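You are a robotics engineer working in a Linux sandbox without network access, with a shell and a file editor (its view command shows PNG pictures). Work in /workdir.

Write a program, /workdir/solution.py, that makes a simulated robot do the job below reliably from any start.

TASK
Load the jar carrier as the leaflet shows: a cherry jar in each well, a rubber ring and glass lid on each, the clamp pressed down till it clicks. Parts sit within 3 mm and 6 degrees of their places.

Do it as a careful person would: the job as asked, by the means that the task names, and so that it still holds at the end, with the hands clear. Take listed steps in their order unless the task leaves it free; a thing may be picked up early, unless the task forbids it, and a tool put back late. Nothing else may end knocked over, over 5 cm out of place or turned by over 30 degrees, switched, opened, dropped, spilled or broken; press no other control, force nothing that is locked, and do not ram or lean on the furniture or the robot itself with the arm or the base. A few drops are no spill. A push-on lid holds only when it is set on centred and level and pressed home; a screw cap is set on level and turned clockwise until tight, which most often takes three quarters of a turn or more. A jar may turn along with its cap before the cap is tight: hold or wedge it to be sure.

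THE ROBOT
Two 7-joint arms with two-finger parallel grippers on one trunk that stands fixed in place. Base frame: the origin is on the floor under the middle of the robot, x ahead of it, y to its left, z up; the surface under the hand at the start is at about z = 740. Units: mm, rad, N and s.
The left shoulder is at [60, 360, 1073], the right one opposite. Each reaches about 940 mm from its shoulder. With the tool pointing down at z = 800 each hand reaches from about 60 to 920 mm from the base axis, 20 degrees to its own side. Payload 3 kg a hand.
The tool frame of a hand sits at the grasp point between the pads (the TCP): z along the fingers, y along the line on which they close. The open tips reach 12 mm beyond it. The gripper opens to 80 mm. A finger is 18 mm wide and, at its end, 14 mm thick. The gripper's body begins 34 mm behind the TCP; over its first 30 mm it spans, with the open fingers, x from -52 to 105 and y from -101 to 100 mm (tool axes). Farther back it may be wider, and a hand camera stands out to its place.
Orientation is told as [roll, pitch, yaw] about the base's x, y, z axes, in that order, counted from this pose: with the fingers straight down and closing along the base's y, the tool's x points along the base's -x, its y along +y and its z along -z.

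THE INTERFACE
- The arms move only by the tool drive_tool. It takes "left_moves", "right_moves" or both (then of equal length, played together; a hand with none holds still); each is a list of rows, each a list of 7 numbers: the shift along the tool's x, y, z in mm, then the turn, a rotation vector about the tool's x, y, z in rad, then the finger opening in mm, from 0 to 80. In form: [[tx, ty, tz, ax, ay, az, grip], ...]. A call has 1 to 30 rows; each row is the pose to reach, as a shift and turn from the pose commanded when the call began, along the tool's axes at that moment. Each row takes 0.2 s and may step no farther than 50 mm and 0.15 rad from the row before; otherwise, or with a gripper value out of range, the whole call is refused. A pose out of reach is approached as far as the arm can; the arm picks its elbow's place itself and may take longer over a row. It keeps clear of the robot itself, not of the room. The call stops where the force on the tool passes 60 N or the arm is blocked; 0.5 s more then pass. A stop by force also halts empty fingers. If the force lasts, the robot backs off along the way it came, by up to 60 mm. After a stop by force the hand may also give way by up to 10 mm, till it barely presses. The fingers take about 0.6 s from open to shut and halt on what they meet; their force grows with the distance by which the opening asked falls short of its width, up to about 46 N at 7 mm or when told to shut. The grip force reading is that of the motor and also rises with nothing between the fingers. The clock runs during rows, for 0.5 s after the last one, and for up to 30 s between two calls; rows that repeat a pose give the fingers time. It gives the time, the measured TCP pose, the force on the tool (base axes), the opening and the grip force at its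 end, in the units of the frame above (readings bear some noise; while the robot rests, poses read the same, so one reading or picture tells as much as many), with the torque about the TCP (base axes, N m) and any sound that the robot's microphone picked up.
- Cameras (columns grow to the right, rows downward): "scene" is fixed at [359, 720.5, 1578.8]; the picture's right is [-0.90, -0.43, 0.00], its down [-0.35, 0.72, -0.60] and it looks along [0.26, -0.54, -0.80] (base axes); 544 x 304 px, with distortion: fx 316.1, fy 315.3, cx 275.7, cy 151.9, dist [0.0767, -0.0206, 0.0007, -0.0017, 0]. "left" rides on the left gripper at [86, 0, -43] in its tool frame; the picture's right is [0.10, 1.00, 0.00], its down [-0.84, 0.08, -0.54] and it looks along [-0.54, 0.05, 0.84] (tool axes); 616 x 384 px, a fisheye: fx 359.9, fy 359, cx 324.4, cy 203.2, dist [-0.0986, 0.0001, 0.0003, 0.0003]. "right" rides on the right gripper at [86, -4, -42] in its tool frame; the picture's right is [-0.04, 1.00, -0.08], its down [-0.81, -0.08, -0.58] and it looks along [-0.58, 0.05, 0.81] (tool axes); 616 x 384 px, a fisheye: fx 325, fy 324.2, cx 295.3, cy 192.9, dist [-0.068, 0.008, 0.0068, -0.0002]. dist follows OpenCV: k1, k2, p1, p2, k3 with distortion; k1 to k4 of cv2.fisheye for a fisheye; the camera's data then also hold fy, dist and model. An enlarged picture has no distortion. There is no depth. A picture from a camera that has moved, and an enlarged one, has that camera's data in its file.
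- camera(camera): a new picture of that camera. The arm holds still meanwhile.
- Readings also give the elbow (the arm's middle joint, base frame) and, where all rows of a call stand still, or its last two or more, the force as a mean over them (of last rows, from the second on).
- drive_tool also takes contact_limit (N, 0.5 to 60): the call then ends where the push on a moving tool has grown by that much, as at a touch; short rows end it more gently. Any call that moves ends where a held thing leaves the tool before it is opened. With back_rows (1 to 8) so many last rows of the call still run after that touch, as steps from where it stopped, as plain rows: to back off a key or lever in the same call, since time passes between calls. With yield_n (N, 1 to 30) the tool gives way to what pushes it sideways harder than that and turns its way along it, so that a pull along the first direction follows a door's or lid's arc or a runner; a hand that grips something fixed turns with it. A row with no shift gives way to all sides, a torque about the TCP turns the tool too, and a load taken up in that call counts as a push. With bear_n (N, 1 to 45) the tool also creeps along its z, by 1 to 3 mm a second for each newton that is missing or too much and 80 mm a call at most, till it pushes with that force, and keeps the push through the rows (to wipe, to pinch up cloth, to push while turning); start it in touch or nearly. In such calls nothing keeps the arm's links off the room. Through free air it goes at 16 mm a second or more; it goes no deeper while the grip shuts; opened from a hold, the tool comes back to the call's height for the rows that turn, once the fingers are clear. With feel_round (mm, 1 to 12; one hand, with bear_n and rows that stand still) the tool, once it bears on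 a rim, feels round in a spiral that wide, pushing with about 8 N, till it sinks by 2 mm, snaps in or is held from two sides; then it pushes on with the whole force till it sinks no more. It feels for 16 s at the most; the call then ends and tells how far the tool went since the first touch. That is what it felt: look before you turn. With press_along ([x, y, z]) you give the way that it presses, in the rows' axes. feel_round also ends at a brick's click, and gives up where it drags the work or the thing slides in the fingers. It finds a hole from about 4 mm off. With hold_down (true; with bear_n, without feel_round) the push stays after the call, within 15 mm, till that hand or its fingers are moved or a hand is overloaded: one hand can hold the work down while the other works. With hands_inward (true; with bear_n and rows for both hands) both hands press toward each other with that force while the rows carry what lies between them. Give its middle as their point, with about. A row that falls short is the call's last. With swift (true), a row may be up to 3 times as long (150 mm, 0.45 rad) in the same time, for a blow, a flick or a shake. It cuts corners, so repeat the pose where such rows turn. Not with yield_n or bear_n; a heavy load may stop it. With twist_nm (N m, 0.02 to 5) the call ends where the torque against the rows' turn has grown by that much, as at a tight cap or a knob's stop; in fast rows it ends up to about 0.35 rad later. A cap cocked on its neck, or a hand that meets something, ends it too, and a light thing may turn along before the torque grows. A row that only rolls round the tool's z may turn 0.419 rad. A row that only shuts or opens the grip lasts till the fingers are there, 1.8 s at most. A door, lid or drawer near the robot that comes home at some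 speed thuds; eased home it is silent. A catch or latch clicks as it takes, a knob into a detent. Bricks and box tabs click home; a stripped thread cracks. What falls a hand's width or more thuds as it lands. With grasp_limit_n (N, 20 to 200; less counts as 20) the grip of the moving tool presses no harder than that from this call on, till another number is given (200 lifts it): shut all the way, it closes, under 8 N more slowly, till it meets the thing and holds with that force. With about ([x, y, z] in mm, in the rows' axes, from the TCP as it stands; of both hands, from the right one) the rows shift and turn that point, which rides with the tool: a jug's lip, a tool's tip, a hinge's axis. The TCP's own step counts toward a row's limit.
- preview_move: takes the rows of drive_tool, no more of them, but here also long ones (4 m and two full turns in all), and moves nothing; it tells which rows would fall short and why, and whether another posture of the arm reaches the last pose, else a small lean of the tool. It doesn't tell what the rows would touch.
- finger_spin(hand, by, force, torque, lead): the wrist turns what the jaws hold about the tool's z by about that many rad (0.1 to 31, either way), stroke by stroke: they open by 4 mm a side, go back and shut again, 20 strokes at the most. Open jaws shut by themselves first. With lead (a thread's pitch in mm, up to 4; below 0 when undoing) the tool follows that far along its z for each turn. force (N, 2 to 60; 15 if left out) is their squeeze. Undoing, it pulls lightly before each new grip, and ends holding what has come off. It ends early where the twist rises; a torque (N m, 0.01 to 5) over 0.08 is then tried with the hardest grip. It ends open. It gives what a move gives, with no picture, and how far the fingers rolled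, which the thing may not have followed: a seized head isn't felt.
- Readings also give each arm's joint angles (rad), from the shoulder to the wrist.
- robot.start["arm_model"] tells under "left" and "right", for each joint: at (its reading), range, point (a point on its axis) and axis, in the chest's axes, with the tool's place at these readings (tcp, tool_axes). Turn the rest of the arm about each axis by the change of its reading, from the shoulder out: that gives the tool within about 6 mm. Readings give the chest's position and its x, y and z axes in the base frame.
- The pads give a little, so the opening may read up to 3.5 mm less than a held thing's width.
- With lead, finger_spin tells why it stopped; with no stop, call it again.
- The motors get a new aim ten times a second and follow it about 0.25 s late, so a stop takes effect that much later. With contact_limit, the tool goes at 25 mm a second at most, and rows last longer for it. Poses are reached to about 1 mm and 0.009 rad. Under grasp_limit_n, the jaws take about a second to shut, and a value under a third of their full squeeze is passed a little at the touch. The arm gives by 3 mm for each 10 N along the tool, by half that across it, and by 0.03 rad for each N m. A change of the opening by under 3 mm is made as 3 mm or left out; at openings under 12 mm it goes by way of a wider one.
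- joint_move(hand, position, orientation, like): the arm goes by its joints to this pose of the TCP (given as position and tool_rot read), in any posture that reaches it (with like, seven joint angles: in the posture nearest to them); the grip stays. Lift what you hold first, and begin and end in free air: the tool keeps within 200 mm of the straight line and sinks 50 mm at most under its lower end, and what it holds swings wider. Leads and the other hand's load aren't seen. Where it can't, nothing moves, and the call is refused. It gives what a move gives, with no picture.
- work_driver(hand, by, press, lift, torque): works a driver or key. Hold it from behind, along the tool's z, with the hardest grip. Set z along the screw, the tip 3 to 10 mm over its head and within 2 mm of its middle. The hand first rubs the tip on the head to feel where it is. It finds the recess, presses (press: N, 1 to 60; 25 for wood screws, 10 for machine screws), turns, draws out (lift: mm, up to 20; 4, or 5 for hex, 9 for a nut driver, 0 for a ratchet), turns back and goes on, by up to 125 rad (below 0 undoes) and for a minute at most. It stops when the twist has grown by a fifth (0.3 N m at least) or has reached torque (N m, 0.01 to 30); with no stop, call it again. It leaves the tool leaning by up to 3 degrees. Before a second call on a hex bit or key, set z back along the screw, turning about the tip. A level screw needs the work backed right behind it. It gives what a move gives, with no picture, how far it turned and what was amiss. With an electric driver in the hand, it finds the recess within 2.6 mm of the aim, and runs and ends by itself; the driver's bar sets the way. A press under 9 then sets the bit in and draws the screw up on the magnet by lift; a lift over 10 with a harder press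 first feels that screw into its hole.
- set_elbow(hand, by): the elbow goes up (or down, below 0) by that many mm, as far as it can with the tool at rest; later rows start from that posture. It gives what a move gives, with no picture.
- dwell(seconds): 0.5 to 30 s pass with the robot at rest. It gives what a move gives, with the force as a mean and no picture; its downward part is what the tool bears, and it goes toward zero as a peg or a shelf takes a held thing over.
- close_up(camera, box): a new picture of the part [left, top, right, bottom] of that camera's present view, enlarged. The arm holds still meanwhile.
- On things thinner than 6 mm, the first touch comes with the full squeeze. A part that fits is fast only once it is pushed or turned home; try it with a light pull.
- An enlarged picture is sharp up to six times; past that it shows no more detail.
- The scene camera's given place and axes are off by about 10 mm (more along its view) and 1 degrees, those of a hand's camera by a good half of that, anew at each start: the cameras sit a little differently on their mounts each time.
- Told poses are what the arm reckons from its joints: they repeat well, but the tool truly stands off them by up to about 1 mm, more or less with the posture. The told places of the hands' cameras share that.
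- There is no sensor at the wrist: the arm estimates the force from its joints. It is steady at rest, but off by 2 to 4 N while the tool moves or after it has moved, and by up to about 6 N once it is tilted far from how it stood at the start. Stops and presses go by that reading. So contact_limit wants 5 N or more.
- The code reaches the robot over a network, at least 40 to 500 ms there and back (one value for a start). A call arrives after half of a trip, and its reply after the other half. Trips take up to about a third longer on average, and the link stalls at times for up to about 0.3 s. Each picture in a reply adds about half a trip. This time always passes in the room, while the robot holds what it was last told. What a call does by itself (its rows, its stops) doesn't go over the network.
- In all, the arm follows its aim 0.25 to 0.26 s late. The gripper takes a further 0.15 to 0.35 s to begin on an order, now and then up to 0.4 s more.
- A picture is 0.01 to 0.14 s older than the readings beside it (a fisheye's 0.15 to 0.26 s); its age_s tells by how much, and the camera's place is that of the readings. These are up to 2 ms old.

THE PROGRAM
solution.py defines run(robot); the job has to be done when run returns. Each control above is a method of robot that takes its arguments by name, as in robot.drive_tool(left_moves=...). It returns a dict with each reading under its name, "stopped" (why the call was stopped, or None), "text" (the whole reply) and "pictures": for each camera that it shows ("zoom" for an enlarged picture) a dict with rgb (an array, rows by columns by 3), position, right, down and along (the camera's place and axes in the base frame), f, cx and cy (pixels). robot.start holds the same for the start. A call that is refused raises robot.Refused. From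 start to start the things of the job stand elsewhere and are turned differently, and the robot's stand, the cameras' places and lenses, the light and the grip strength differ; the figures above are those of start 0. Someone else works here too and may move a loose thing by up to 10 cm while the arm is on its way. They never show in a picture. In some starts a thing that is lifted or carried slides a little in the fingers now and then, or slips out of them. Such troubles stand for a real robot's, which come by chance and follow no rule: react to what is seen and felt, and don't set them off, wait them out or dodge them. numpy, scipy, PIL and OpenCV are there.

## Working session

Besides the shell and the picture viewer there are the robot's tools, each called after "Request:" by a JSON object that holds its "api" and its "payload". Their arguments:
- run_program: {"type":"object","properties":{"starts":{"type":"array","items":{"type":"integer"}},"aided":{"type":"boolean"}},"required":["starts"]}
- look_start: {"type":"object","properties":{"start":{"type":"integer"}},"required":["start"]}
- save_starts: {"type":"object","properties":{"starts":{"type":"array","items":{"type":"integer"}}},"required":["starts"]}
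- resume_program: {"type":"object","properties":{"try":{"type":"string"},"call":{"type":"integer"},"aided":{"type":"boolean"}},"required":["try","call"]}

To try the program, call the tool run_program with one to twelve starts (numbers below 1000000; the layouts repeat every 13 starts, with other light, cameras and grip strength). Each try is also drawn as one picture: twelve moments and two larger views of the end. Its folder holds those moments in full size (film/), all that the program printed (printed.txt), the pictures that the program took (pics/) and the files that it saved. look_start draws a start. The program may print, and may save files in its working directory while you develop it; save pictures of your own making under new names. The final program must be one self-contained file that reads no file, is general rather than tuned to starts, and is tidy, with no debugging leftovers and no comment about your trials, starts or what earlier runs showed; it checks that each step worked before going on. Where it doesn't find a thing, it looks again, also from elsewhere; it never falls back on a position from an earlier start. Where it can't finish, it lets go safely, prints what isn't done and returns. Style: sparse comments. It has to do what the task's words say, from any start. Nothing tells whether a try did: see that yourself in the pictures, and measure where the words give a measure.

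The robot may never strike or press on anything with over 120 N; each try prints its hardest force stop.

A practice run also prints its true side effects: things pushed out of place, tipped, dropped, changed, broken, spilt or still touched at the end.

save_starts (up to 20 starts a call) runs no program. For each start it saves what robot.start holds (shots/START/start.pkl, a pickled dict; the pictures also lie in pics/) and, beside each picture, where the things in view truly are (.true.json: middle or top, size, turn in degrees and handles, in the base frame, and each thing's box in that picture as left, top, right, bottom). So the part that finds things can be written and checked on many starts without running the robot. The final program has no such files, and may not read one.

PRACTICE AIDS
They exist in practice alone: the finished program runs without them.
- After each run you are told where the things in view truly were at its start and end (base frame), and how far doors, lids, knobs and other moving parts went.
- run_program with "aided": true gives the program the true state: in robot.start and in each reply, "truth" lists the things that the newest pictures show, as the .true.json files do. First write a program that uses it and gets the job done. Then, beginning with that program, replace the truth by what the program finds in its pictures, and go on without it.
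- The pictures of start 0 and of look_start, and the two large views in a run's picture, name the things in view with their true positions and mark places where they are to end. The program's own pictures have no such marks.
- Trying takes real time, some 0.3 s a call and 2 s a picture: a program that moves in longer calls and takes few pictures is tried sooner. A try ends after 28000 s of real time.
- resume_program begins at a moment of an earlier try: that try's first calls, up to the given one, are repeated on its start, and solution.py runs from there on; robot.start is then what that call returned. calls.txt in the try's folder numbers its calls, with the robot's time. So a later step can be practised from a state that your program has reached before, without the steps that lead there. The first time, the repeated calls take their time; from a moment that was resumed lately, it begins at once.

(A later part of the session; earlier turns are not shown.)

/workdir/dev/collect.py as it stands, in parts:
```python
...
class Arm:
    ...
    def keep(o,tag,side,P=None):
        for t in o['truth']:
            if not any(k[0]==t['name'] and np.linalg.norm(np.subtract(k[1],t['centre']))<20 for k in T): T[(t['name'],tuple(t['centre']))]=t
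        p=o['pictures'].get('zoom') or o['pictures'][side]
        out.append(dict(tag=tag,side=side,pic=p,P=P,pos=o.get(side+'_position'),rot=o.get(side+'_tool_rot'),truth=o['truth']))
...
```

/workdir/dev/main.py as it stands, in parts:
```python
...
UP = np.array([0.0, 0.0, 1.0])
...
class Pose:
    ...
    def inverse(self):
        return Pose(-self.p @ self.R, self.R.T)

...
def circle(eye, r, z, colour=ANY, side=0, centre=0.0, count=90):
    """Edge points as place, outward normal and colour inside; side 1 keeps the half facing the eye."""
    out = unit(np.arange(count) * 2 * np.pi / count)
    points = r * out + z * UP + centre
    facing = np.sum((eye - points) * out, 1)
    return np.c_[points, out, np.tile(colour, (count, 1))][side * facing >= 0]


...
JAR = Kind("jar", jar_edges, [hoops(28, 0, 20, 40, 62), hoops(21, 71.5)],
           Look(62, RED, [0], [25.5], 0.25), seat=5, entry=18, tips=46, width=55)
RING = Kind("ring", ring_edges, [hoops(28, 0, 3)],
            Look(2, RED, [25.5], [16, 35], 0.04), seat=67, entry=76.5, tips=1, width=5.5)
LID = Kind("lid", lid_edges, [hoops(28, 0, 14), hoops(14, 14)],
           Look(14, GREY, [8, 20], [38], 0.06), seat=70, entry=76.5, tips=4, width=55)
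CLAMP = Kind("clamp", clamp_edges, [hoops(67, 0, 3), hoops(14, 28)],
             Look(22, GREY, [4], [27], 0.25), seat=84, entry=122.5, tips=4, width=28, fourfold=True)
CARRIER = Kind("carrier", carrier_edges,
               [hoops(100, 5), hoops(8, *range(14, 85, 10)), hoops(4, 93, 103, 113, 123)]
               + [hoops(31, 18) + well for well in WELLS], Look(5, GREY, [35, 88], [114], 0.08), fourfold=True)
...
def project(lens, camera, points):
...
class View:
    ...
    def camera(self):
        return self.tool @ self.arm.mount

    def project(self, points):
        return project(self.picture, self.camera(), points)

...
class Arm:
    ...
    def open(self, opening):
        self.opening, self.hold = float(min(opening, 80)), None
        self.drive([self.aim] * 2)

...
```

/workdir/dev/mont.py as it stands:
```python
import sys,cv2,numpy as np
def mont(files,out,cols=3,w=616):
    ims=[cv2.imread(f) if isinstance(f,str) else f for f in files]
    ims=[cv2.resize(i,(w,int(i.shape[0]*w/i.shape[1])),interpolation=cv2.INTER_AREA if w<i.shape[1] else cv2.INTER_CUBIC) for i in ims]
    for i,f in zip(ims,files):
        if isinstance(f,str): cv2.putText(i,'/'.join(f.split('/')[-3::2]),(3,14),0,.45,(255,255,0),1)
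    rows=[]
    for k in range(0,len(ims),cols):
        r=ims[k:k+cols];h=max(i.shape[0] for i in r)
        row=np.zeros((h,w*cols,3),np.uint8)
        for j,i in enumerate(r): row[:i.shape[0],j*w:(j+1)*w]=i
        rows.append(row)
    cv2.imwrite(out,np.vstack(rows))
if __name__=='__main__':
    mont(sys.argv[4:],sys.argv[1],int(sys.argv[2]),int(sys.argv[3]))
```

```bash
            self.inspect(arm, part)
            self.failed.pop()
            seen_by, tool = arm, self.footing(part).spun(way.spin) @ way.grip
        self.failed.append((arm, tool))
        if arm.lower(tool.raised((kind.height - kind.tips) * self.scale + 5), 5) > 2.5:
            raise Setback(f"something is in the way above the {kind.name}")
        if kind in (RING, CLAMP):
            left = arm.lower(tool.raised(-4), 1, 6) - 4
            arm.move(arm.aim.raised(1))
        else:
            left = arm.lower(tool, 3)
        if left > 3:
            raise Setback(f"the fingers did not get round the {kind.name}")
        arm.shut(Hold(kind, way.grip, self.scale))
        arm.move(arm.aim.raised(15))
        self.failed.pop()
        self.loose.remove(part)
        return arm, way is direct

    def check_hold(self, arm):
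        kind, grip, scale = arm.hold
        guess = arm.pose @ grip.inverse()
        view = arm.look(guess(kind.look.height * scale * UP), kind.radius + 12)
        found = fit([view], kind.edges, guess, scale, (3, 3, 3, 0.1, 0.1, 0.1 * kind.fourfold))
        if found.quality > 0.4:
            arm.hold = Hold(kind, found.pose.inverse() @ view.tool, scale)

    def set_down(self, arm, seat_ways=None):
        """Sets the held part on a bare spot, from which one of the seat ways can take it on."""
        kind, points = arm.hold.kind, self.obstacles()
        self.check_hold(arm)
        for place in self.free_places(kind, arm.pose.p):
            way = self.way(arm, place, arm.hold.grip, self.opening(kind, 12), points)
            part = Part(kind, place.spun(way.spin))
            if way.cost < 15 and (not seat_ways or self.direct_way(part, seat_ways).cost < 8):
                break
        else:
            raise Setback(f"there is no room to set the {kind.name} down")
        tool = part.pose @ arm.hold.grip
        self.failed.append((arm, tool))
        self.travel(arm, tool.raised(40))
        if arm.lower(tool.raised(6), 5) > 2.5 or arm.lower(tool.raised(-2), 1.5, 6) > 6:
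            raise Setback("the spot is not free")
        self.failed.pop()
        arm.open(self.opening(kind, 12))
        self.loose.append(part)
        arm.move(tool.raised(70))
        return part

    def check_seat(self, arm, kind, well):
        seat = self.seat(kind, well)
        below, guess = (JAR, self.seat(JAR, well)) if kind in (RING, LID) else (CARRIER, self.carrier)
        view = arm.look(*((seat.p, 45) if below is JAR else (guess.p, 115)))
        view = view.without([view.tool(arm.load() * 1.03)] + (self.loaded_bodies() if below is CARRIER else []))
        found = fit([view], below.edges, guess, self.scale, (5, 5, 0, 0, 0, 0.1 * below.fourfold), (4, 2, 1.2))
        if found.quality < 0.35:
            raise Setback(f"the {below.name} is not where it was")
        if below is CARRIER:
            self.carrier = found.pose
        return found.pose @ guess.inverse() @ seat

    def press(self, arm):
        for force in (15, 28, 40, 52):
            if "snap" in arm.reply["text"] or "click" in arm.reply["text"]:
                return
            arm.lower(arm.aim.raised(-6 - force / 3), 1, force)
        if "snap" not in arm.reply["text"] and "click" not in arm.reply["text"]:
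            raise Setback("the clamp did not click")

    def put(self, arm, well):
        kind = arm.hold.kind
        seat, rise = self.seat(kind, well), (kind.entry - kind.seat) * self.scale
        way = self.way(arm, seat, arm.hold.grip, self.opening(kind, 10), self.obstacles(), kind.fourfold)
        tool = seat.spun(way.spin) @ arm.hold.grip
        self.failed.append((arm, tool))
        self.travel(arm, tool.raised(rise + 35))
        self.check_hold(arm)
        seat = self.check_seat(arm, kind, well)
        self.failed.pop()
        tool = seat.spun(way.spin) @ arm.hold.grip
        if arm.lower(tool.raised(rise + 5), 5) > 2.5:
            raise Setback(f"something is in the way of the {kind.name}")
        if kind is RING:
            arm.lower(tool.raised(rise - 5), 1, 5)
            arm.move(arm.aim.raised(0.5))
        elif arm.lower(tool.raised(-3), 2 if kind is CLAMP else 1.3, 7) > (18 if kind is CLAMP else 6):
            raise Setback(f"the {kind.name} did not go home")
        if kind is CLAMP:
            self.press(arm)
        arm.open(self.opening(kind, 10))
        arm.move(arm.aim.raised(90 if kind is CLAMP else 65))
        view = arm.look(seat.p + kind.look.height * UP, kind.radius + 18)
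        found = fit([view], kind.edges, seat, self.scale, (5, 5, 3, 0.1, 0.1, 0.1 * kind.fourfold), (4, 2, 1.2))
        return found.quality > 0.3 and seat.near(found.pose, 4, 0.1)

    def back_off(self):
        for arm in self.arms:
            if arm.pose.p[2] < self.table + 200:
                if not arm.hold:
                    arm.open(max(arm.width + 6, 16))
                arm.drive(arm.route(arm.aim, arm.aim.raised(70), 15))

    def load(self, kind, well):
        for arm in self.arms:
            if arm.hold:
                self.set_down(arm)
        parts = [part for part in self.loose if part.kind is kind]
        if not parts:
            raise Setback(f"no {kind.name} is in sight")
        part = min(parts, key=lambda part: gap(part.pose.p, self.carrier.p))
        seat_ways = self.seat_ways(kind, well)
        for _ in range(3):
            arm, direct = self.pick(part, seat_ways)
            if direct:
                if not self.put(arm, well):
                    print("NOT SEATED")
                self.loaded.append((kind, well))
                return
            part = self.set_down(arm, seat_ways)
        raise Setback(f"the {kind.name} does not come within reach")

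    def persist(self, step, *args):
        for attempt in range(5):
            try:
                if attempt:
                    self.back_off()
                    if args:
                        self.take_stock(self.survey())
                        self.check_carrier()
                return step(*args)
            except Setback as setback:
                print("Trying again:", setback)
        raise Setback("too many setbacks")


def run(robot):
    warnings.simplefilter("ignore", RuntimeWarning)
    job = Job(robot)
    try:
        job.persist(job.get_bearings)
        wells = sorted(range(4), key=lambda well: -job.seat(JAR, well).p[0])
        for kind, well in [*itertools.product((JAR, RING, LID), wells), (CLAMP, None)]:
            job.persist(job.load, kind, well)
        print("The carrier is loaded and the clamp has clicked.")
    except Setback as setback:
        print("Not finished:", setback)
    for arm in job.arms:
        job.cross(arm, arm.rest)
E
cat > hook.py <<'E'


# ---- development hook ----
import pickle, time, sys, traceback
np.set_printoptions(precision=1, suppress=True, linewidth=200)
_N={'ring':'rubber ring','lid':'glass lid','jar':'cherry jar','clamp':'lid clamp','carrier':'jar carrier'}
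class _G: calls=0; truth=[]; fits=[]; where=[]; depth=0; clock=0; job=None; pics={}; alltruth=[]
class _Robot:
    def __init__(s,r): s._r=r; s.start=r.start; s.Refused=r.Refused
    def __getattr__(s,n):
        f=getattr(s._r,n)
        def g(**k):
            o=f(**k); _G.calls+=1; _G.clock=o.get('clock',_G.clock)
            if o.get('pictures'):
                _G.truth=o.get('truth') or []
                for p in o['pictures'].values(): p['truth']=_G.truth; p['call']=_G.calls
            x=[l for l in o['text'].split('\n') if 'heard' in l or 'reach' in l]
            if x or (o['stopped'] and 'contact_limit' not in k): print('   !',_G.calls,o['stopped'],x)
            return o
        return g
def _err(name,pose,T,h):
    c=pose(np.array([0,0,h/2]));T=[t for t in T if t['name']==_N[name]]
    if not T: return 'at %s'%c
    t=min(T,key=lambda t:np.linalg.norm(t['centre']-c));s='err %s tilt %.1f/%s'%(c-t['centre'],np.degrees(pose.tilt()),t.get('tilt'))
    if name in('clamp','carrier') and 'yaw' in t: s+=' dyaw %.1f'%wrap(np.degrees(pose.yaw())-t['yaw'],90)
    return s
def _keep(v):
    c=v.picture['call']
    if c not in _G.pics: _G.pics[c]=dict(v.picture,rgb=cv2.imencode('.png',np.asarray(v.picture['rgb']))[1])
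    return dict(call=c,mask=np.packbits(np.isnan(v.log[...,0])),side=v.arm.side,told=(v.arm.told_mount.p,v.arm.told_mount.R),mount=(v.arm.mount.p,v.arm.mount.R))
_K={k.name:k for k in(JAR,RING,LID,CLAMP,CARRIER)}
def _wrapfit(f,single):
    def g(views,shape,pose,scale,spread,*a,**k):
        _G.depth+=1
        try: r=f(views,shape,pose,scale,spread,*a,**k)
        finally: _G.depth-=1
        if not _G.depth:
            V=[views] if isinstance(views,View) else views;full=shape.name if isinstance(shape,Kind) else shape.__name__;name=[n for n in _K if n in full.split('_')][-1]
            print('   fit',V[-1].picture['call'],_G.where[-1],full,'q %.2f'%r.quality,'moved',r.pose.p-pose.p,_err(name,r.pose,V[-1].picture['truth'],_K[name].height*r.scale))
            _G.fits.append(dict(views=[_keep(v) for v in V],name=name,where=_G.where[-1],guess=(pose.p,pose.R),scale=scale,spread=spread,result=(r.pose.p,r.pose.R),q=r.quality,table=_G.job.table,held=V[0].arm.hold and V[0].arm.hold.kind.name))
        return r
    return g
fit=_wrapfit(fit,0);measure=_wrapfit(measure,1)
if 'refine' in globals(): refine=_wrapfit(refine,1)
def _show(a):
    return a.side if isinstance(a,Arm) else a.name if isinstance(a,Kind) else '%s%s'%(a.kind.name,a.pose.p.round()) if isinstance(a,Part) else '' if isinstance(a,list) else '%.4g'%a if isinstance(a,float) else ' '.join(map(_show,a)) if isinstance(a,tuple) else '' if isinstance(a,Pose) else str(a)
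def _wrap(n,loud):
    f=getattr(Job,n)
    def g(s,*a,**k):
        _G.job=s;_G.where.append(n)
        if loud: print('[%d %.0fs] %s'%(_G.calls,_G.clock,n),_show(a))
        try: r=f(s,*a,**k)
        finally: _G.where.pop()
        if n in('touch_table','calibrate','pick'): print('   ->',_show(r),*([a[0].mount.p-a[0].told_mount.p] if n=='calibrate' else ['w',r[0].width,'rot',np.degrees(r[0].angles(r[0].pose)[0])] if n=='pick' else []))
        if n=='take_stock':
            T=[t for v in a[0] for t in v.picture['truth']];_G.fits.append(dict(views=[_keep(v) for v in a[0]],name='survey',where=n,table=s.table,scale=s.scale))
            C=[t for t in T if t['name']=='jar carrier']
            print('   stock',' '.join('%s(%d,%d)%s'%(p.kind.name,*p.pose.p[:2],'/%d'%min([gap(p.pose.p,np.array(t['centre'])) for t in T if t['name']==_N[p.kind.name]]+[999]) if T else '') for p in s.loose+[Part(CARRIER,s.carrier)]),'table %.1f scale %.3f'%(s.table,s.scale),C and (C[0]['foot_top_z'][0],C[0]['size'][0]/200))
        return r
    setattr(Job,n,g)
for _n in('touch_table','calibrate','pick','put','set_down','load','take_stock','press','reseat_ring','stand_up'):
    if hasattr(Job,_n): _wrap(_n,1)
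for _n in list(vars(Job)):
    if _n.startswith(('check_','inspect','find_')): _wrap(_n,0)
_lower=Arm.lower
def _l(s,goal,step,*a,**k):
    r=_lower(s,goal,step,*a,**k)
    if step<5 or s.reply['stopped']: print('   lower',_G.calls,'left %.1f'%r,'xy',(s.pose.p-goal.p)[:2],'z %.1f'%(s.pose.p[2]-_G.job.table),'F',s.reply[s.side+'_wrist_force'],(s.reply['stopped'] or '')[:30])
    return r
Arm.lower=_l
_run=run
def run(robot):
    t=time.process_time();t1=time.time()
    try: _run(_Robot(robot))
    except Exception: traceback.print_exc(file=sys.stdout)
    pickle.dump((_G.fits,_G.pics),open('fits.pkl','wb'));print('cpu %.0f real %.0f'%(time.process_time()-t,time.time()-t1))
E
cat > b.sh <<'E'
#!/bin/sh
cd /workdir && cat dev/main.py dev/hook.py $1 > solution.py && python -c "import solution"
E
chmod +x b.sh && ./b.sh && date
```

```text
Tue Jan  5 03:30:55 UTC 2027
```

Request:
{"api": "run_program", "payload": {"starts": [3], "aided": true}}

```text
start 3: the program ran to its end; ended at 715 s after 314 calls; force stops 0; side effects: none; picture: runs/011_start3/film.png
truly, at the start (base frame, mm): jar carrier middle [622.0, 295.0, 793.0], turned 1.0 degrees; cherry jar middle [433.0, 382.0, 767.0], turned -132.0 degrees; rubber ring middle [416.0, 301.0, 732.0], turned -146.0 degrees; glass lid middle [458.0, -17.0, 737.0], turned -6.0 degrees; cherry jar middle [470.0, 518.0, 767.0], turned -109.0 degrees; rubber ring middle [767.0, -5.0, 732.0], turned -26.0 degrees; glass lid middle [386.0, 13.0, 737.0], turned 13.0 degrees; cherry jar middle [429.0, 680.0, 767.0], turned 25.0 degrees; rubber ring middle [505.0, -187.0, 732.0], turned 78.0 degrees; glass lid middle [542.0, 1.0, 737.0], turned -145.0 degrees; cherry jar middle [524.0, 704.0,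 767.0], turned -164.0 degrees; rubber ring middle [402.0, 205.0, 732.0], turned 146.0 degrees; glass lid middle [623.0, -59.0, 737.0], turned 135.0 degrees; lid clamp middle [697.0, 574.0, 745.0], turned 106.0 degrees; ring stand middle [554.0, 115.0, 741.0], turned 97.0 degrees
truly, at the end (base frame, mm): jar carrier middle [622.0, 295.0, 793.0], turned 1.0 degrees; cherry jar middle [668.0, 252.0, 772.0], turned -131.0 degrees; rubber ring middle [668.0, 252.0, 800.0], turned -162.0 degrees; glass lid middle [578.0, 250.0, 809.0], turned 54.0 degrees; cherry jar middle [666.0, 341.0, 772.0], turned 148.0 degrees; rubber ring middle [579.0, 250.0, 800.0], turned -27.0 degrees; glass lid middle [576.0, 339.0, 809.0], turned 13.0 degrees; cherry jar middle [577.0, 340.0, 772.0], turned -35.0 degrees; rubber ring middle [577.0, 340.0, 800.0], turned 63.0 degrees; glass lid middle [669.0, 252.0, 809.0], turned -99.0 degrees; cherry jar middle [579.0, 250.0, 772.0], turned -159.0 degrees; rubber ring middle [666.0, 342.0, 800.0], turned 105.0 degrees; glass lid middle [665.0, 342.0, 809.0], turned 136.0 degrees; lid clamp middle [622.0, 295.0, 831.0], turned 91.0 degrees
.2 xy [-0.  -0.7] z 15.9 F [0.8, 0.0, 0.1] 
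   -> left True w 55.8 rot [ -0.1   0.2 -59.8]
[270 615s] put left 2
   fit 272 check_hold lid_edges q 0.99 moved [ 0.9  0.2 -0.7] err [ 0.4  1.1 -0.5] tilt 1.7/0
   fit 273 check_seat jar_edges q 0.49 moved [ 1.2 -1.1  0. ] err [0.4 0.9 0.1] tilt 0.0/0
   lower 275 left 2.9 xy [ 0.3 -0.4] z 87.5 F [1.2, 0.2, -0.4] stopped in row 12 (left hand):
   fit 278 put lid_edges q 0.90 moved [-0.4 -0.6 -0.2] err [-0.1  0.4 -0.2] tilt 0.7/0
[278 629s] load lid 1
[278 629s] pick lid[385.  10. 731.] 
   fit 281 inspect lid q 0.94 moved [0.7 3.1 0. ] err [-0.3  0.1  0.9] tilt 0.0/0
   fit 281 inspect lid_edges q 0.94 moved [ 0.2  0.  -0.1] err [-0.2  0.1  0.8] tilt 0.6/0
   lower 283 left 0.4 xy [-0.2  0.3] z 16.5 F [2.3, 0.3, 1.0] 
   -> left True w 55.4 rot [-0.2  0.   0.1]
[285 645s] put left 1
   fit 287 check_hold lid_edges q 0.96 moved [ 1.2 -0.  -1.2] err [ 0.4  1.  -0.1] tilt 1.2/0
   fit 288 check_seat jar_edges q 0.76 moved [0.3 0.1 0. ] err [0.1 0.9 0.1] tilt 0.0/0
   lower 290 left 3.1 xy [ 1.4 -0.7] z 88.5 F [2.0, 0.2, 0.8] stopped in row 12 (left hand):
   fit 293 put lid_edges q 0.85 moved [-0.5 -0.7 -0.3] err [-0.5  1.1 -0.4] tilt 0.7/0
[293 660s] load clamp None
[293 660s] pick clamp[698. 575. 731.] 
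   fit 296 inspect clamp q 0.94 moved [-1.2  0.3  0. ] err [-0.7  1.3 -0. ] tilt 0.0/0 dyaw -0.4
   fit 296 inspect clamp_edges q 0.90 moved [-0.1  0.   0.6] err [-0.9  1.3  0.6] tilt 0.2/0 dyaw -0.4
   lower 299 left 3.2 xy [ 0.4 -0.4] z 15.2 F [0.4, 0.0, 0.6] stopped in row 2 (left hand): 
   -> left True w 28.5 rot [ 0.   0.6 15.2]
[302 684s] put left None
   fit 304 check_hold clamp_edges q 0.61 moved [-0.4  0.3 -0.1] err [-0.3  0.2  0.3] tilt 0.6/1 dyaw -0.3
   fit 305 check_seat carrier_edges q 0.81 moved [ 0.1 -0.9  0. ] err [-1.   1.2  0.2] tilt 0.0/0 dyaw -0.0
   lower 307 left 5.1 xy [-0.1 -0.2] z 103.5 F [1.3, -0.6, 0.4] stopped in row 24 (left hand):
[307 697s] press left
   lower 308 left 11.0 xy [0.1 0.1] z 103.5 F [2.2, -0.2, 1.6] stopped in row 10 (left hand):
   ! 309 stopped in row 16 (left hand): the force on the tool changed by as much as was asked; the commanded pose now lies on the row's line, as far along as the tool got ['heard: snap']
   lower 309 left 14.2 xy [ 0.4 -0.2] z 102.4 F [2.0, 0.9, 1.5] stopped in row 16 (left hand):
   fit 312 put clamp_edges q 0.81 moved [ 0.5 -0.1  1.2] err [-0.6  1.1  0.5] tilt 0.3/0 dyaw 0.1
The carrier is loaded and the clamp has clicked.
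cpu 19 real 850
```

```bash
cd /workdir && head -150 runs/011_start3/printed.txt | grep -v "inspect .*_edges" | cut -c1-190
```

```text
[18 33s] take_stock 
   stock jar(517,687)/17 jar(425,665)/15 jar(462,510)/10 jar(432,370)/12 clamp(692,562)/12 ring(502,-190)/3 ring(415,295)/6 ring(402,200)/5 ring(757,-10)/10 lid(540,-5)/6 lid(615,-62)/8 lid(
[18 33s] touch_table right
   lower 23 left 15.8 xy [0.7 0.8] z 2.8 F [0.9, 0.0, -0.9] stopped in row 23 (right hand)
   -> 730.8
[24 56s] touch_table left
   lower 29 left 15.7 xy [-0.4  0.4] z 2.7 F [0.5, -0.3, 0.2] stopped in row 23 (left hand):
   -> 730.7
[30 78s] calibrate left
   fit 33 calibrate ring q 1.00 moved [-2.1  3.8  1.7] err [-1.6 -1.2  2. ] tilt 0.0/0
   fit 35 calibrate ring q 1.00 moved [-4.7  0.6  0.4] err [-4.2 -4.4  0.6] tilt 0.0/0
   fit 37 calibrate ring q 1.00 moved [ 2.3  1.5 -1. ] err [ 2.8 -3.5 -0.7] tilt 0.0/0
   fit 39 calibrate ring q 1.00 moved [-2.8  2.  -1.4] err [-2.3 -3.  -1.1] tilt 0.0/0
   fit 41 calibrate ring q 1.00 moved [-3.   7.9 -1.1] err [-2.5  2.9 -0.8] tilt 0.0/0
   fit 43 calibrate ring q 1.00 moved [ 2.2  9.  -1.1] err [ 2.7  4.  -0.8] tilt 0.0/0
   fit 43 calibrate ring_edges q 0.99 moved [0.1 5.2 0. ] err [0.6 0.2 0.3] tilt 0.1/0
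   -> 1.017 [ 0.   3.9 -4.4]
[43 103s] calibrate right
   fit 47 calibrate ring q 1.00 moved [ 4.8  2.4 -4.9] err [ 2.3 -0.6 -4.6] tilt 0.0/0
   fit 49 calibrate ring q 1.00 moved [ 8.7 -0.1 -4.4] err [ 6.2 -3.1 -4.2] tilt 0.0/0
   fit 51 calibrate ring q 1.00 moved [ 1.2 -1.3 -7.4] err [-1.3 -4.3 -7.2] tilt 0.0/0
   fit 53 calibrate ring q 1.00 moved [ 7.5  1.8 -7.4] err [ 5.  -1.2 -7.1] tilt 0.0/0
   fit 55 calibrate ring q 1.00 moved [ 5.9  7.3 -6.8] err [ 3.4  4.3 -6.5] tilt 0.0/0
   fit 57 calibrate ring q 1.00 moved [-1.1  6.7 -6.9] err [-3.6  3.7 -6.6] tilt 0.0/0
   fit 57 calibrate ring_edges q 1.00 moved [2.7 3.8 0. ] err [0.2 0.7 0.3] tilt 0.1/0
   -> 1.015 [ 4.7  2.9 -9.8]
[57 136s] take_stock 
   stock jar(430,380)/3 jar(467,517)/2 jar(520,702)/4 jar(427,677)/2 clamp(697,575)/1 ring(502,-187)/2 ring(415,300)/1 ring(402,205)/0 ring(765,-5)/2 lid(540,0)/2 lid(620,-60)/3 lid(457,-17)
   fit 60 check_carrier carrier q 0.72 moved [-6.7  0.8  0. ] err [-1.2  0.8  0.2] tilt 0.0/0 dyaw -0.1
[60 150s] load jar 3
[60 150s] pick jar[430. 380. 731.] 
   fit 63 inspect jar q 0.98 moved [3.  2.7 0. ] err [-0.   0.7  0.1] tilt 0.0/0
   lower 65 left 0.0 xy [-0.3  0. ] z 58.8 F [1.6, 0.3, 0.4] 
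   -> left True w 56.6 rot [ 0.  -0.1 -0.1]
[67 166s] put left 3
   fit 69 check_hold jar_edges q 0.97 moved [-0.   0.7  0.5] err [-0.3  0.9  0.3] tilt 0.1/0
   fit 70 check_seat carrier_edges q 0.64 moved [0.7 0.1 0. ] err [-0.5  0.9  0.2] tilt 0.0/0 dyaw -0.1
   lower 72 left 3.2 xy [ 0.5 -0.1] z 63.8 F [0.8, 0.2, -2.6] stopped in row 17 (left hand):
   fit 75 put jar_edges q 0.97 moved [ 0.7 -0.2  0.1] err [-0.7  0.1  0.3] tilt 0.1/0
[75 183s] load jar 0
[75 183s] pick jar[468. 518. 731.] 
   fit 78 inspect jar q 0.98 moved [2.5 0.9 0. ] err [-0.   0.4  0.1] tilt 0.0/0
   lower 80 left -0.1 xy [0.3 0.1] z 58.6 F [0.3, 1.5, 0.2] 
   -> left True w 56.6 rot [-0.2  0.1  0.6]
[82 199s] put left 0
   fit 84 check_hold jar_edges q 0.98 moved [ 0.1  0.2 -0.1] err [0.2 0.6 0.2] tilt 0.3/0
   fit 85 check_seat carrier_edges q 0.68 moved [0.6 1.2 0. ] err [0.  2.1 0.2] tilt 0.0/0 dyaw -0.1
   lower 87 left 3.1 xy [ 0.8 -0.1] z 64.0 F [0.2, -0.3, 0.6] stopped in row 17 (left hand):
   fit 90 put jar_edges q 0.94 moved [0.5 0.  0. ] err [0.3 1.3 0.2] tilt 0.2/0
[90 215s] load jar 2
[90 215s] pick jar[520. 702. 731.] 
   fit 93 inspect jar q 0.97 moved [4.1 2.3 0. ] err [0.1 0.8 0.1] tilt 0.0/0
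   lower 95 left 1.9 xy [ 0.2 -0.1] z 60.6 F [-0.1, -0.3, 1.9] 
   ! 97 stopped in row 2 (left hand): the held thing left the tool; the commanded pose is now the measured one []
Trying again: the jar is not in the fingers
[117 271s] take_stock 
   stock jar(427,677)/2 jar(522,702)/1 clamp(697,575)/1 ring(502,-187)/2 ring(412,300)/3 ring(765,-7)/3 ring(400,202)/3 lid(620,-60)/3 lid(455,-20)/4 lid(540,-2)/4 lid(385,10)/3 carrier(622,
   fit 119 check_carrier carrier q 0.68 moved [-0.8 -1.2  0. ] err [-0.8  0.9  0.2] tilt 0.0/0 dyaw -0.0
[119 278s] load jar 2
[119 278s] pick jar[522. 702. 731.] 
   fit 122 inspect jar q 0.97 moved [1.2 1.4 0. ] err [-0.3  0.9  0.1] tilt 0.0/0
   lower 124 left -0.4 xy [-0.  -0.1] z 58.4 F [0.5, 0.4, 0.8] 
   -> left True w 56.2 rot [-0.1  0.2 14.9]
[126 296s] put left 2
   fit 128 check_hold jar_edges q 0.95 moved [0.3 0.6 0.3] err [-0.3  0.3  0. ] tilt 0.5/0
   fit 129 check_seat carrier_edges q 0.73 moved [-0.5 -0.5  0. ] err [-1.3  0.3  0.2] tilt 0.0/0 dyaw -0.2
   lower 131 left 3.3 xy [0.5 0.2] z 64.0 F [1.6, 1.2, -1.2] stopped in row 17 (left hand):
   fit 134 put jar_edges q 0.96 moved [0.8 0.3 0.7] err [-0.4  0.7  0.8] tilt 0.2/0
[134 313s] load jar 1
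[134 313s] pick jar[428. 678. 731.] 
   fit 137 inspect jar q 0.99 moved [1.2 3.6 0. ] err [-0.3  1.1  0.1] tilt 0.0/0
   lower 139 left 0.5 xy [0.5 0.1] z 59.2 F [1.6, 0.8, 0.3] 
   -> left True w 55.8 rot [-0.2 -0.1 14.9]
[141 330s] put left 1
   fit 143 check_hold jar_edges q 0.94 moved [ 0.3  0.7 -1.2] err [-0.2  0.9  0.5] tilt 0.2/0
   fit 144 check_seat carrier_edges q 0.87 moved [0.2 1.8 0. ] err [-1.1  2.1  0.2] tilt 0.0/0 dyaw -0.1
   lower 146 left 3.4 xy [0.5 0.2] z 64.4 F [0.3, 0.8, -1.6] stopped in row 17 (left hand):
   fit 149 put jar_edges q 0.99 moved [0.2 0.5 0.7] err [-0.1  1.3  0.9] tilt 0.1/0
[149 346s] load ring 3
[149 346s] pick ring[412. 300. 731.] 
   fit 152 inspect ring q 1.00 moved [3.2 1.7 0. ] err [-0.3  0.7  0.3] tilt 0.0/0
   lower 154 left 3.2 xy [-0.2  0.7] z 12.2 F [0.5, 0.2, 0.1] stopped in row 12 (left hand):
   -> left True w 5.9 rot [ -0.3   0.  -44.9]
[157 364s] put left 3
   fit 159 check_hold ring_edges q 1.00 moved [ 0.9  0.5 -0.3] err [0.1 0.1 0.1] tilt 2.2/2
   fit 160 check_seat jar_edges q 0.97 moved [ 1.9 -0.6  0. ] err [-0.1  0.8  0.1] tilt 0.0/0
   lower 162 left 5.1 xy [ 0.5 -0. ] z 89.9 F [1.2, 0.9, 1.3] stopped in row 9 (left hand): 
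   fit 166 put ring_edges q 0.96 moved [0.  0.4 0.2] err [-0.   1.2  0.6] tilt 0.3/0
[166 380s] load ring 0
[166 380s] pick ring[400. 202. 731.] 
   fit 169 inspect ring q 1.00 moved [2.6 3.  0. ] err [0.6 0.5 0.3] tilt 0.0/0
   lower 171 left 3.0 xy [-0.2  0.2] z 12.0 F [2.0, 0.1, 0.7] stopped in row 12 (left hand):
   -> left True w 6.2 rot [ -0.1  -0.1 -60.1]
[174 400s] put left 0
   fit 176 check_hold ring_edges q 0.28 moved [-0.7 -1.5 -0. ] err [-4.1  1.9  8.8] tilt 9.8/28
   fit 177 check_seat jar_edges q 0.95 moved [ 1.7 -0.1  0. ] err [0.2 1.2 0.1] tilt 0.0/0
   lower 179 left 4.4 xy [-0.1 -0. ] z 90.1 F [-0.6, 0.6, 1.3] stopped in row 10 (left hand):
   fit 183 put ring_edges q 0.97 moved [-0.4  0.3  0.4] err [0.8 0.5 0.8] tilt 0.3/0
[183 417s] load ring 2
[183 417s] pick ring[765.  -8. 731.] 
   fit 187 inspect ring q 1.00 moved [1.2 2.5 0. ] err [-0.8  0.   0.3] tilt 0.0/0
   lower 189 left 2.8 xy [ 0.3 -0.5] z 11.9 F [-1.0, -1.0, -1.2] stopped in row 12 (right hand)
   -> right True w 5.9 rot [0.  0.2 0. ]
[192 443s] put right 2
   fit 194 check_hold ring_edges q 0.27 moved [ 4.6  5.8 -6.6] err [2.2 8.9 1.7] tilt 12.8/27
   fit 195 check_seat jar_edges q 0.96 moved [-0.1 -1.6  0. ] err [-0.9  0.4  0.1] tilt 0.0/0
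   lower 197 left 3.8 xy [0.  0.6] z 89.5 F [-0.9, -0.2, 2.0] stopped in row 11 (right hand)
   fit 201 put ring_edges q 0.98 moved [ 1.2  0.2 -0.3] err [0.4 0.6 0. ] tilt 0.4/0
[201 459s] load ring 1
[201 459s] pick ring[ 502. -188.  731.] 
   fit 204 inspect ring q 1.00 moved [2.8 1.3 0. ] err [0.3 0.8 0.3] tilt 0.0/0
   lower 206 left 2.9 xy [ 0.2 -0.3] z 12.0 F [0.6, 1.1, -1.6] stopped in row 12 (right hand)
   -> right False w 5.9 rot [-0.1  0.   0. ]
[209 479s] set_down right 
   fit 210 check_hold ring_edges q 1.00 moved [ 0.2  1.7 -0.7] err [-0.2  0.9  0.9] tilt 2.8/3
   lower 213 left 2.7 xy [0.5 0.6] z 13.1 F [-0.1, 2.2, -0.3] stopped in row 6 (right hand):
[215 490s] pick ring[ 510. -150.  731.] 
   fit 219 inspect ring q 1.00 moved [0.8 0.5 0. ] err [0.8 0.5 0.3] tilt 0.0/0
   lower 221 left 3.2 xy [-0.5 -0.3] z 12.2 F [1.9, 0.2, 0.3] stopped in row 12 (left hand):
   -> left True w 5.9 rot [-0.1 -0.4 -0.1]
[224 516s] put left 1
   fit 226 check_hold ring_edges q 0.96 moved [-1.1  1.9  0.6] err [-1.1  1.3  2. ] tilt 3.0/3
   fit 227 check_seat jar_edges q 0.97 moved [ 0.1 -0.   0. ] err [-0.1  0.8  0.1] tilt 0.0/0
   lower 229 left 6.9 xy [ 0.2 -0.8] z 90.5 F [1.0, 1.0, 0.4] stopped in row 7 (left hand): 
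   fit 233 put ring_edges q 0.57 moved [-2.4  2.6  8.8] err [-3.4  5.2  4.1] tilt 4.5/11
NOT SEATED
[233 532s] load lid 3
[233 532s] pick lid[540.  -2. 731.] 
   fit 236 inspect lid q 0.98 moved [3.  4.1 0. ] err [1.  0.6 0.9] tilt 0.0/0
   lower 238 left -0.9 xy [0.7 0. ] z 15.1 F [0.1, 0.9, 1.3] 
   -> left True w 55.4 rot [  -0.2    0.1 -135.2]
[240 550s] put left 3
   fit 242 check_hold lid_edges q 0.95 moved [ 0.4 -1.5 -0.1] err [0.1 0.1 0. ] tilt 1.1/0
   fit 243 check_seat jar_edges q 0.65 moved [ 2.3 -0.5  0. ] err [0.3 1.  0.1] tilt 0.0/0
   lower 245 left 3.1 xy [ 0.3 -0.4] z 87.0 F [-0.8, 1.8, 0.3] stopped in row 12 (left hand):
   fit 248 put lid_edges q 0.95 moved [0.7 0.9 0.3] err [0.1 1.8 0.3] tilt 0.1/0
[248 565s] load lid 0
[248 565s] pick lid[620. -60. 731.] 
   fit 251 inspect lid q 0.95 moved [3.7 2.6 0. ] err [0.7 1.6 0.9] tilt 0.0/0
```

View /workdir/runs/011_start3/film.png

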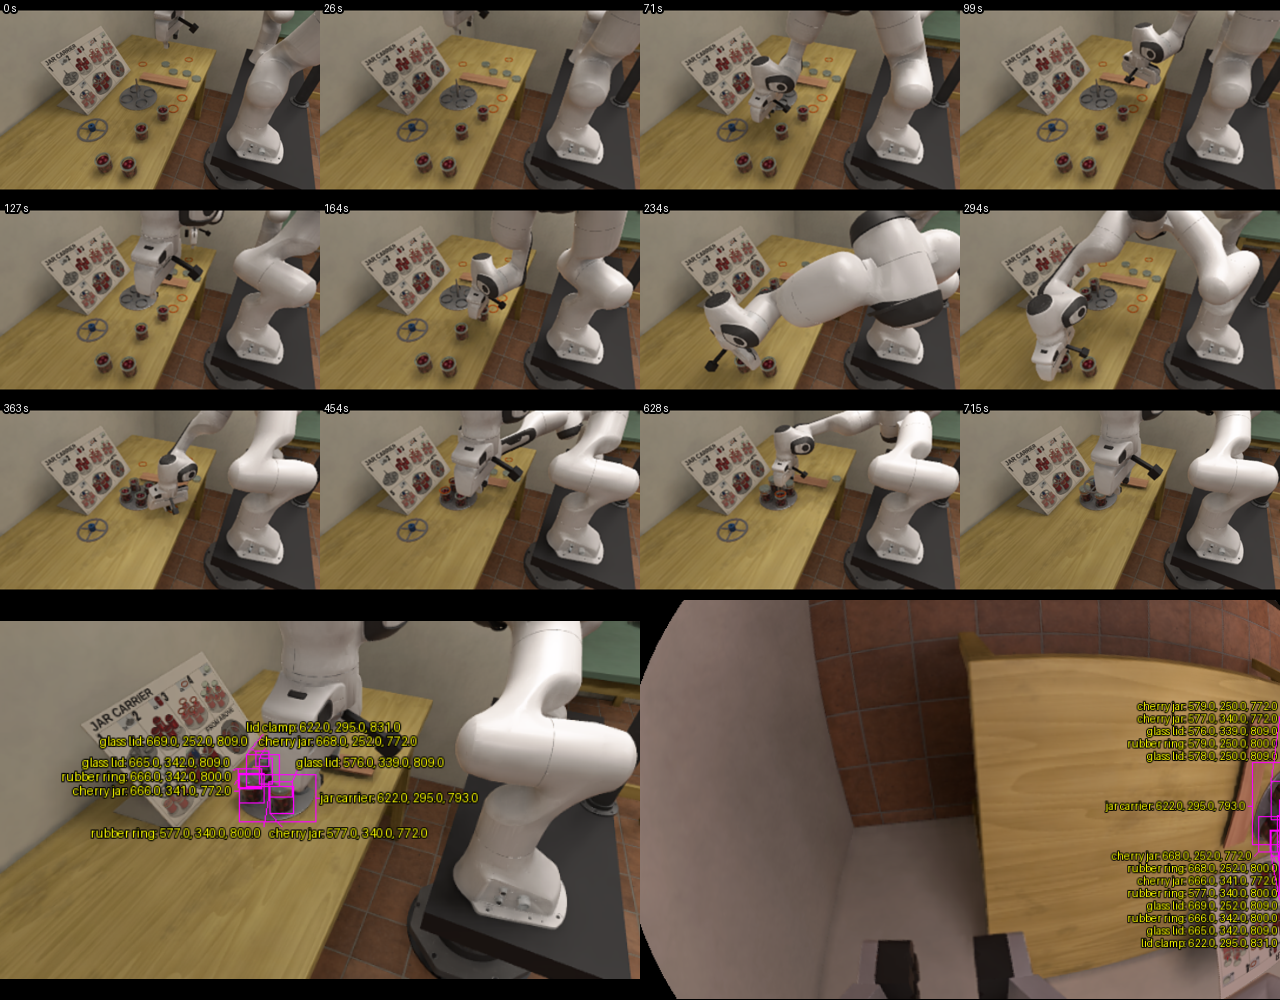

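```bash
cd /workdir/dev && cat > off.py <<'E'
import pickle,warnings,types,glob,sys
from main import *
from mont import mont
warnings.simplefilter('ignore');np.set_printoptions(precision=1,suppress=True,linewidth=200)
N={'ring':'rubber ring','lid':'glass lid','jar':'cherry jar','clamp':'lid clamp','carrier':'jar carrier'}
K={k.name:k for k in(JAR,RING,LID,CLAMP,CARRIER)}
def load(run,keep=lambda f:True):
    for path in sorted(glob.glob(f'/workdir/runs/{run}/fits.pkl')):
        F,P=pickle.load(open(path,'rb'))
        for f in F:
            f['call']=f['views'][-1]['call'];f['run']=path.split('/')[-2]
            if not keep(f): continue
            V=[]
            for d in f['views']:
                pic=dict(P[d['call']]);pic['rgb']=cv2.imdecode(pic['rgb'],1)
                v=View(types.SimpleNamespace(told_mount=Pose(*d['told']),mount=Pose(*d['mount']),side=d['side']),pic)
                v.raw=v.log.copy();v.log[np.unpackbits(d['mask'])[:v.log.size//3].reshape(v.log.shape[:2])>0]=np.nan;V.append(v)
            f['V']=V;f['v']=V[-1];yield f
def truth(v,name,pose):
    T=[t for t in v.picture['truth'] if t['name']==N[name]]
    return min(T,key=lambda t:np.linalg.norm(t['centre']-pose.p-K[name].height/2*UP)) if T else None
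def err(v,name,pose,scale):
    t=truth(v,name,pose)
    return pose(K[name].height*scale/2*UP)-t['centre'] if t else np.full(3,np.nan)
def draw(v,shape,pose,scale,txt=''):
    im=np.ascontiguousarray(v.picture['rgb'][...,::-1]).copy();im[np.isnan(v.log[...,0])]//=2
    e=np.vstack(shape(pose.inverse()(v.camera().p)/scale))
    for u in v.project(pose(e[:,:3]*scale)):
        if abs(u).max()<5000: cv2.circle(im,tuple((u*8).round().astype(int).tolist()),12,(0,255,0),-1,cv2.LINE_AA,3)
    cv2.putText(im,txt,(4,24),0,.8,(255,255,0),2);return im
if __name__=='__main__':
    ims=[]
    for a in sys.argv[3:]:
        run,calls=a.split(':');calls=[int(c) for c in calls.split(',')];seen=set()
        for f in load(run,lambda f:f['call'] in calls and f['name']!='survey'):
            if f['call'] in seen: continue
            seen.add(f['call']);ims.append(draw(f['v'],K[f['name']].edges,Pose(*f['result']),f['scale'],'%s %d %s %.2f'%(f['run'][9:],f['call'],f['where'],f['q'])))
    mont(ims,'/workdir/pics/show.png',int(sys.argv[1]),int(sys.argv[2]))
E
python off.py 4 480 011_start3:69,70,159,176,177,194,226,227,233,273,287,288,304,305,312,293
```

```text
(no output)
```

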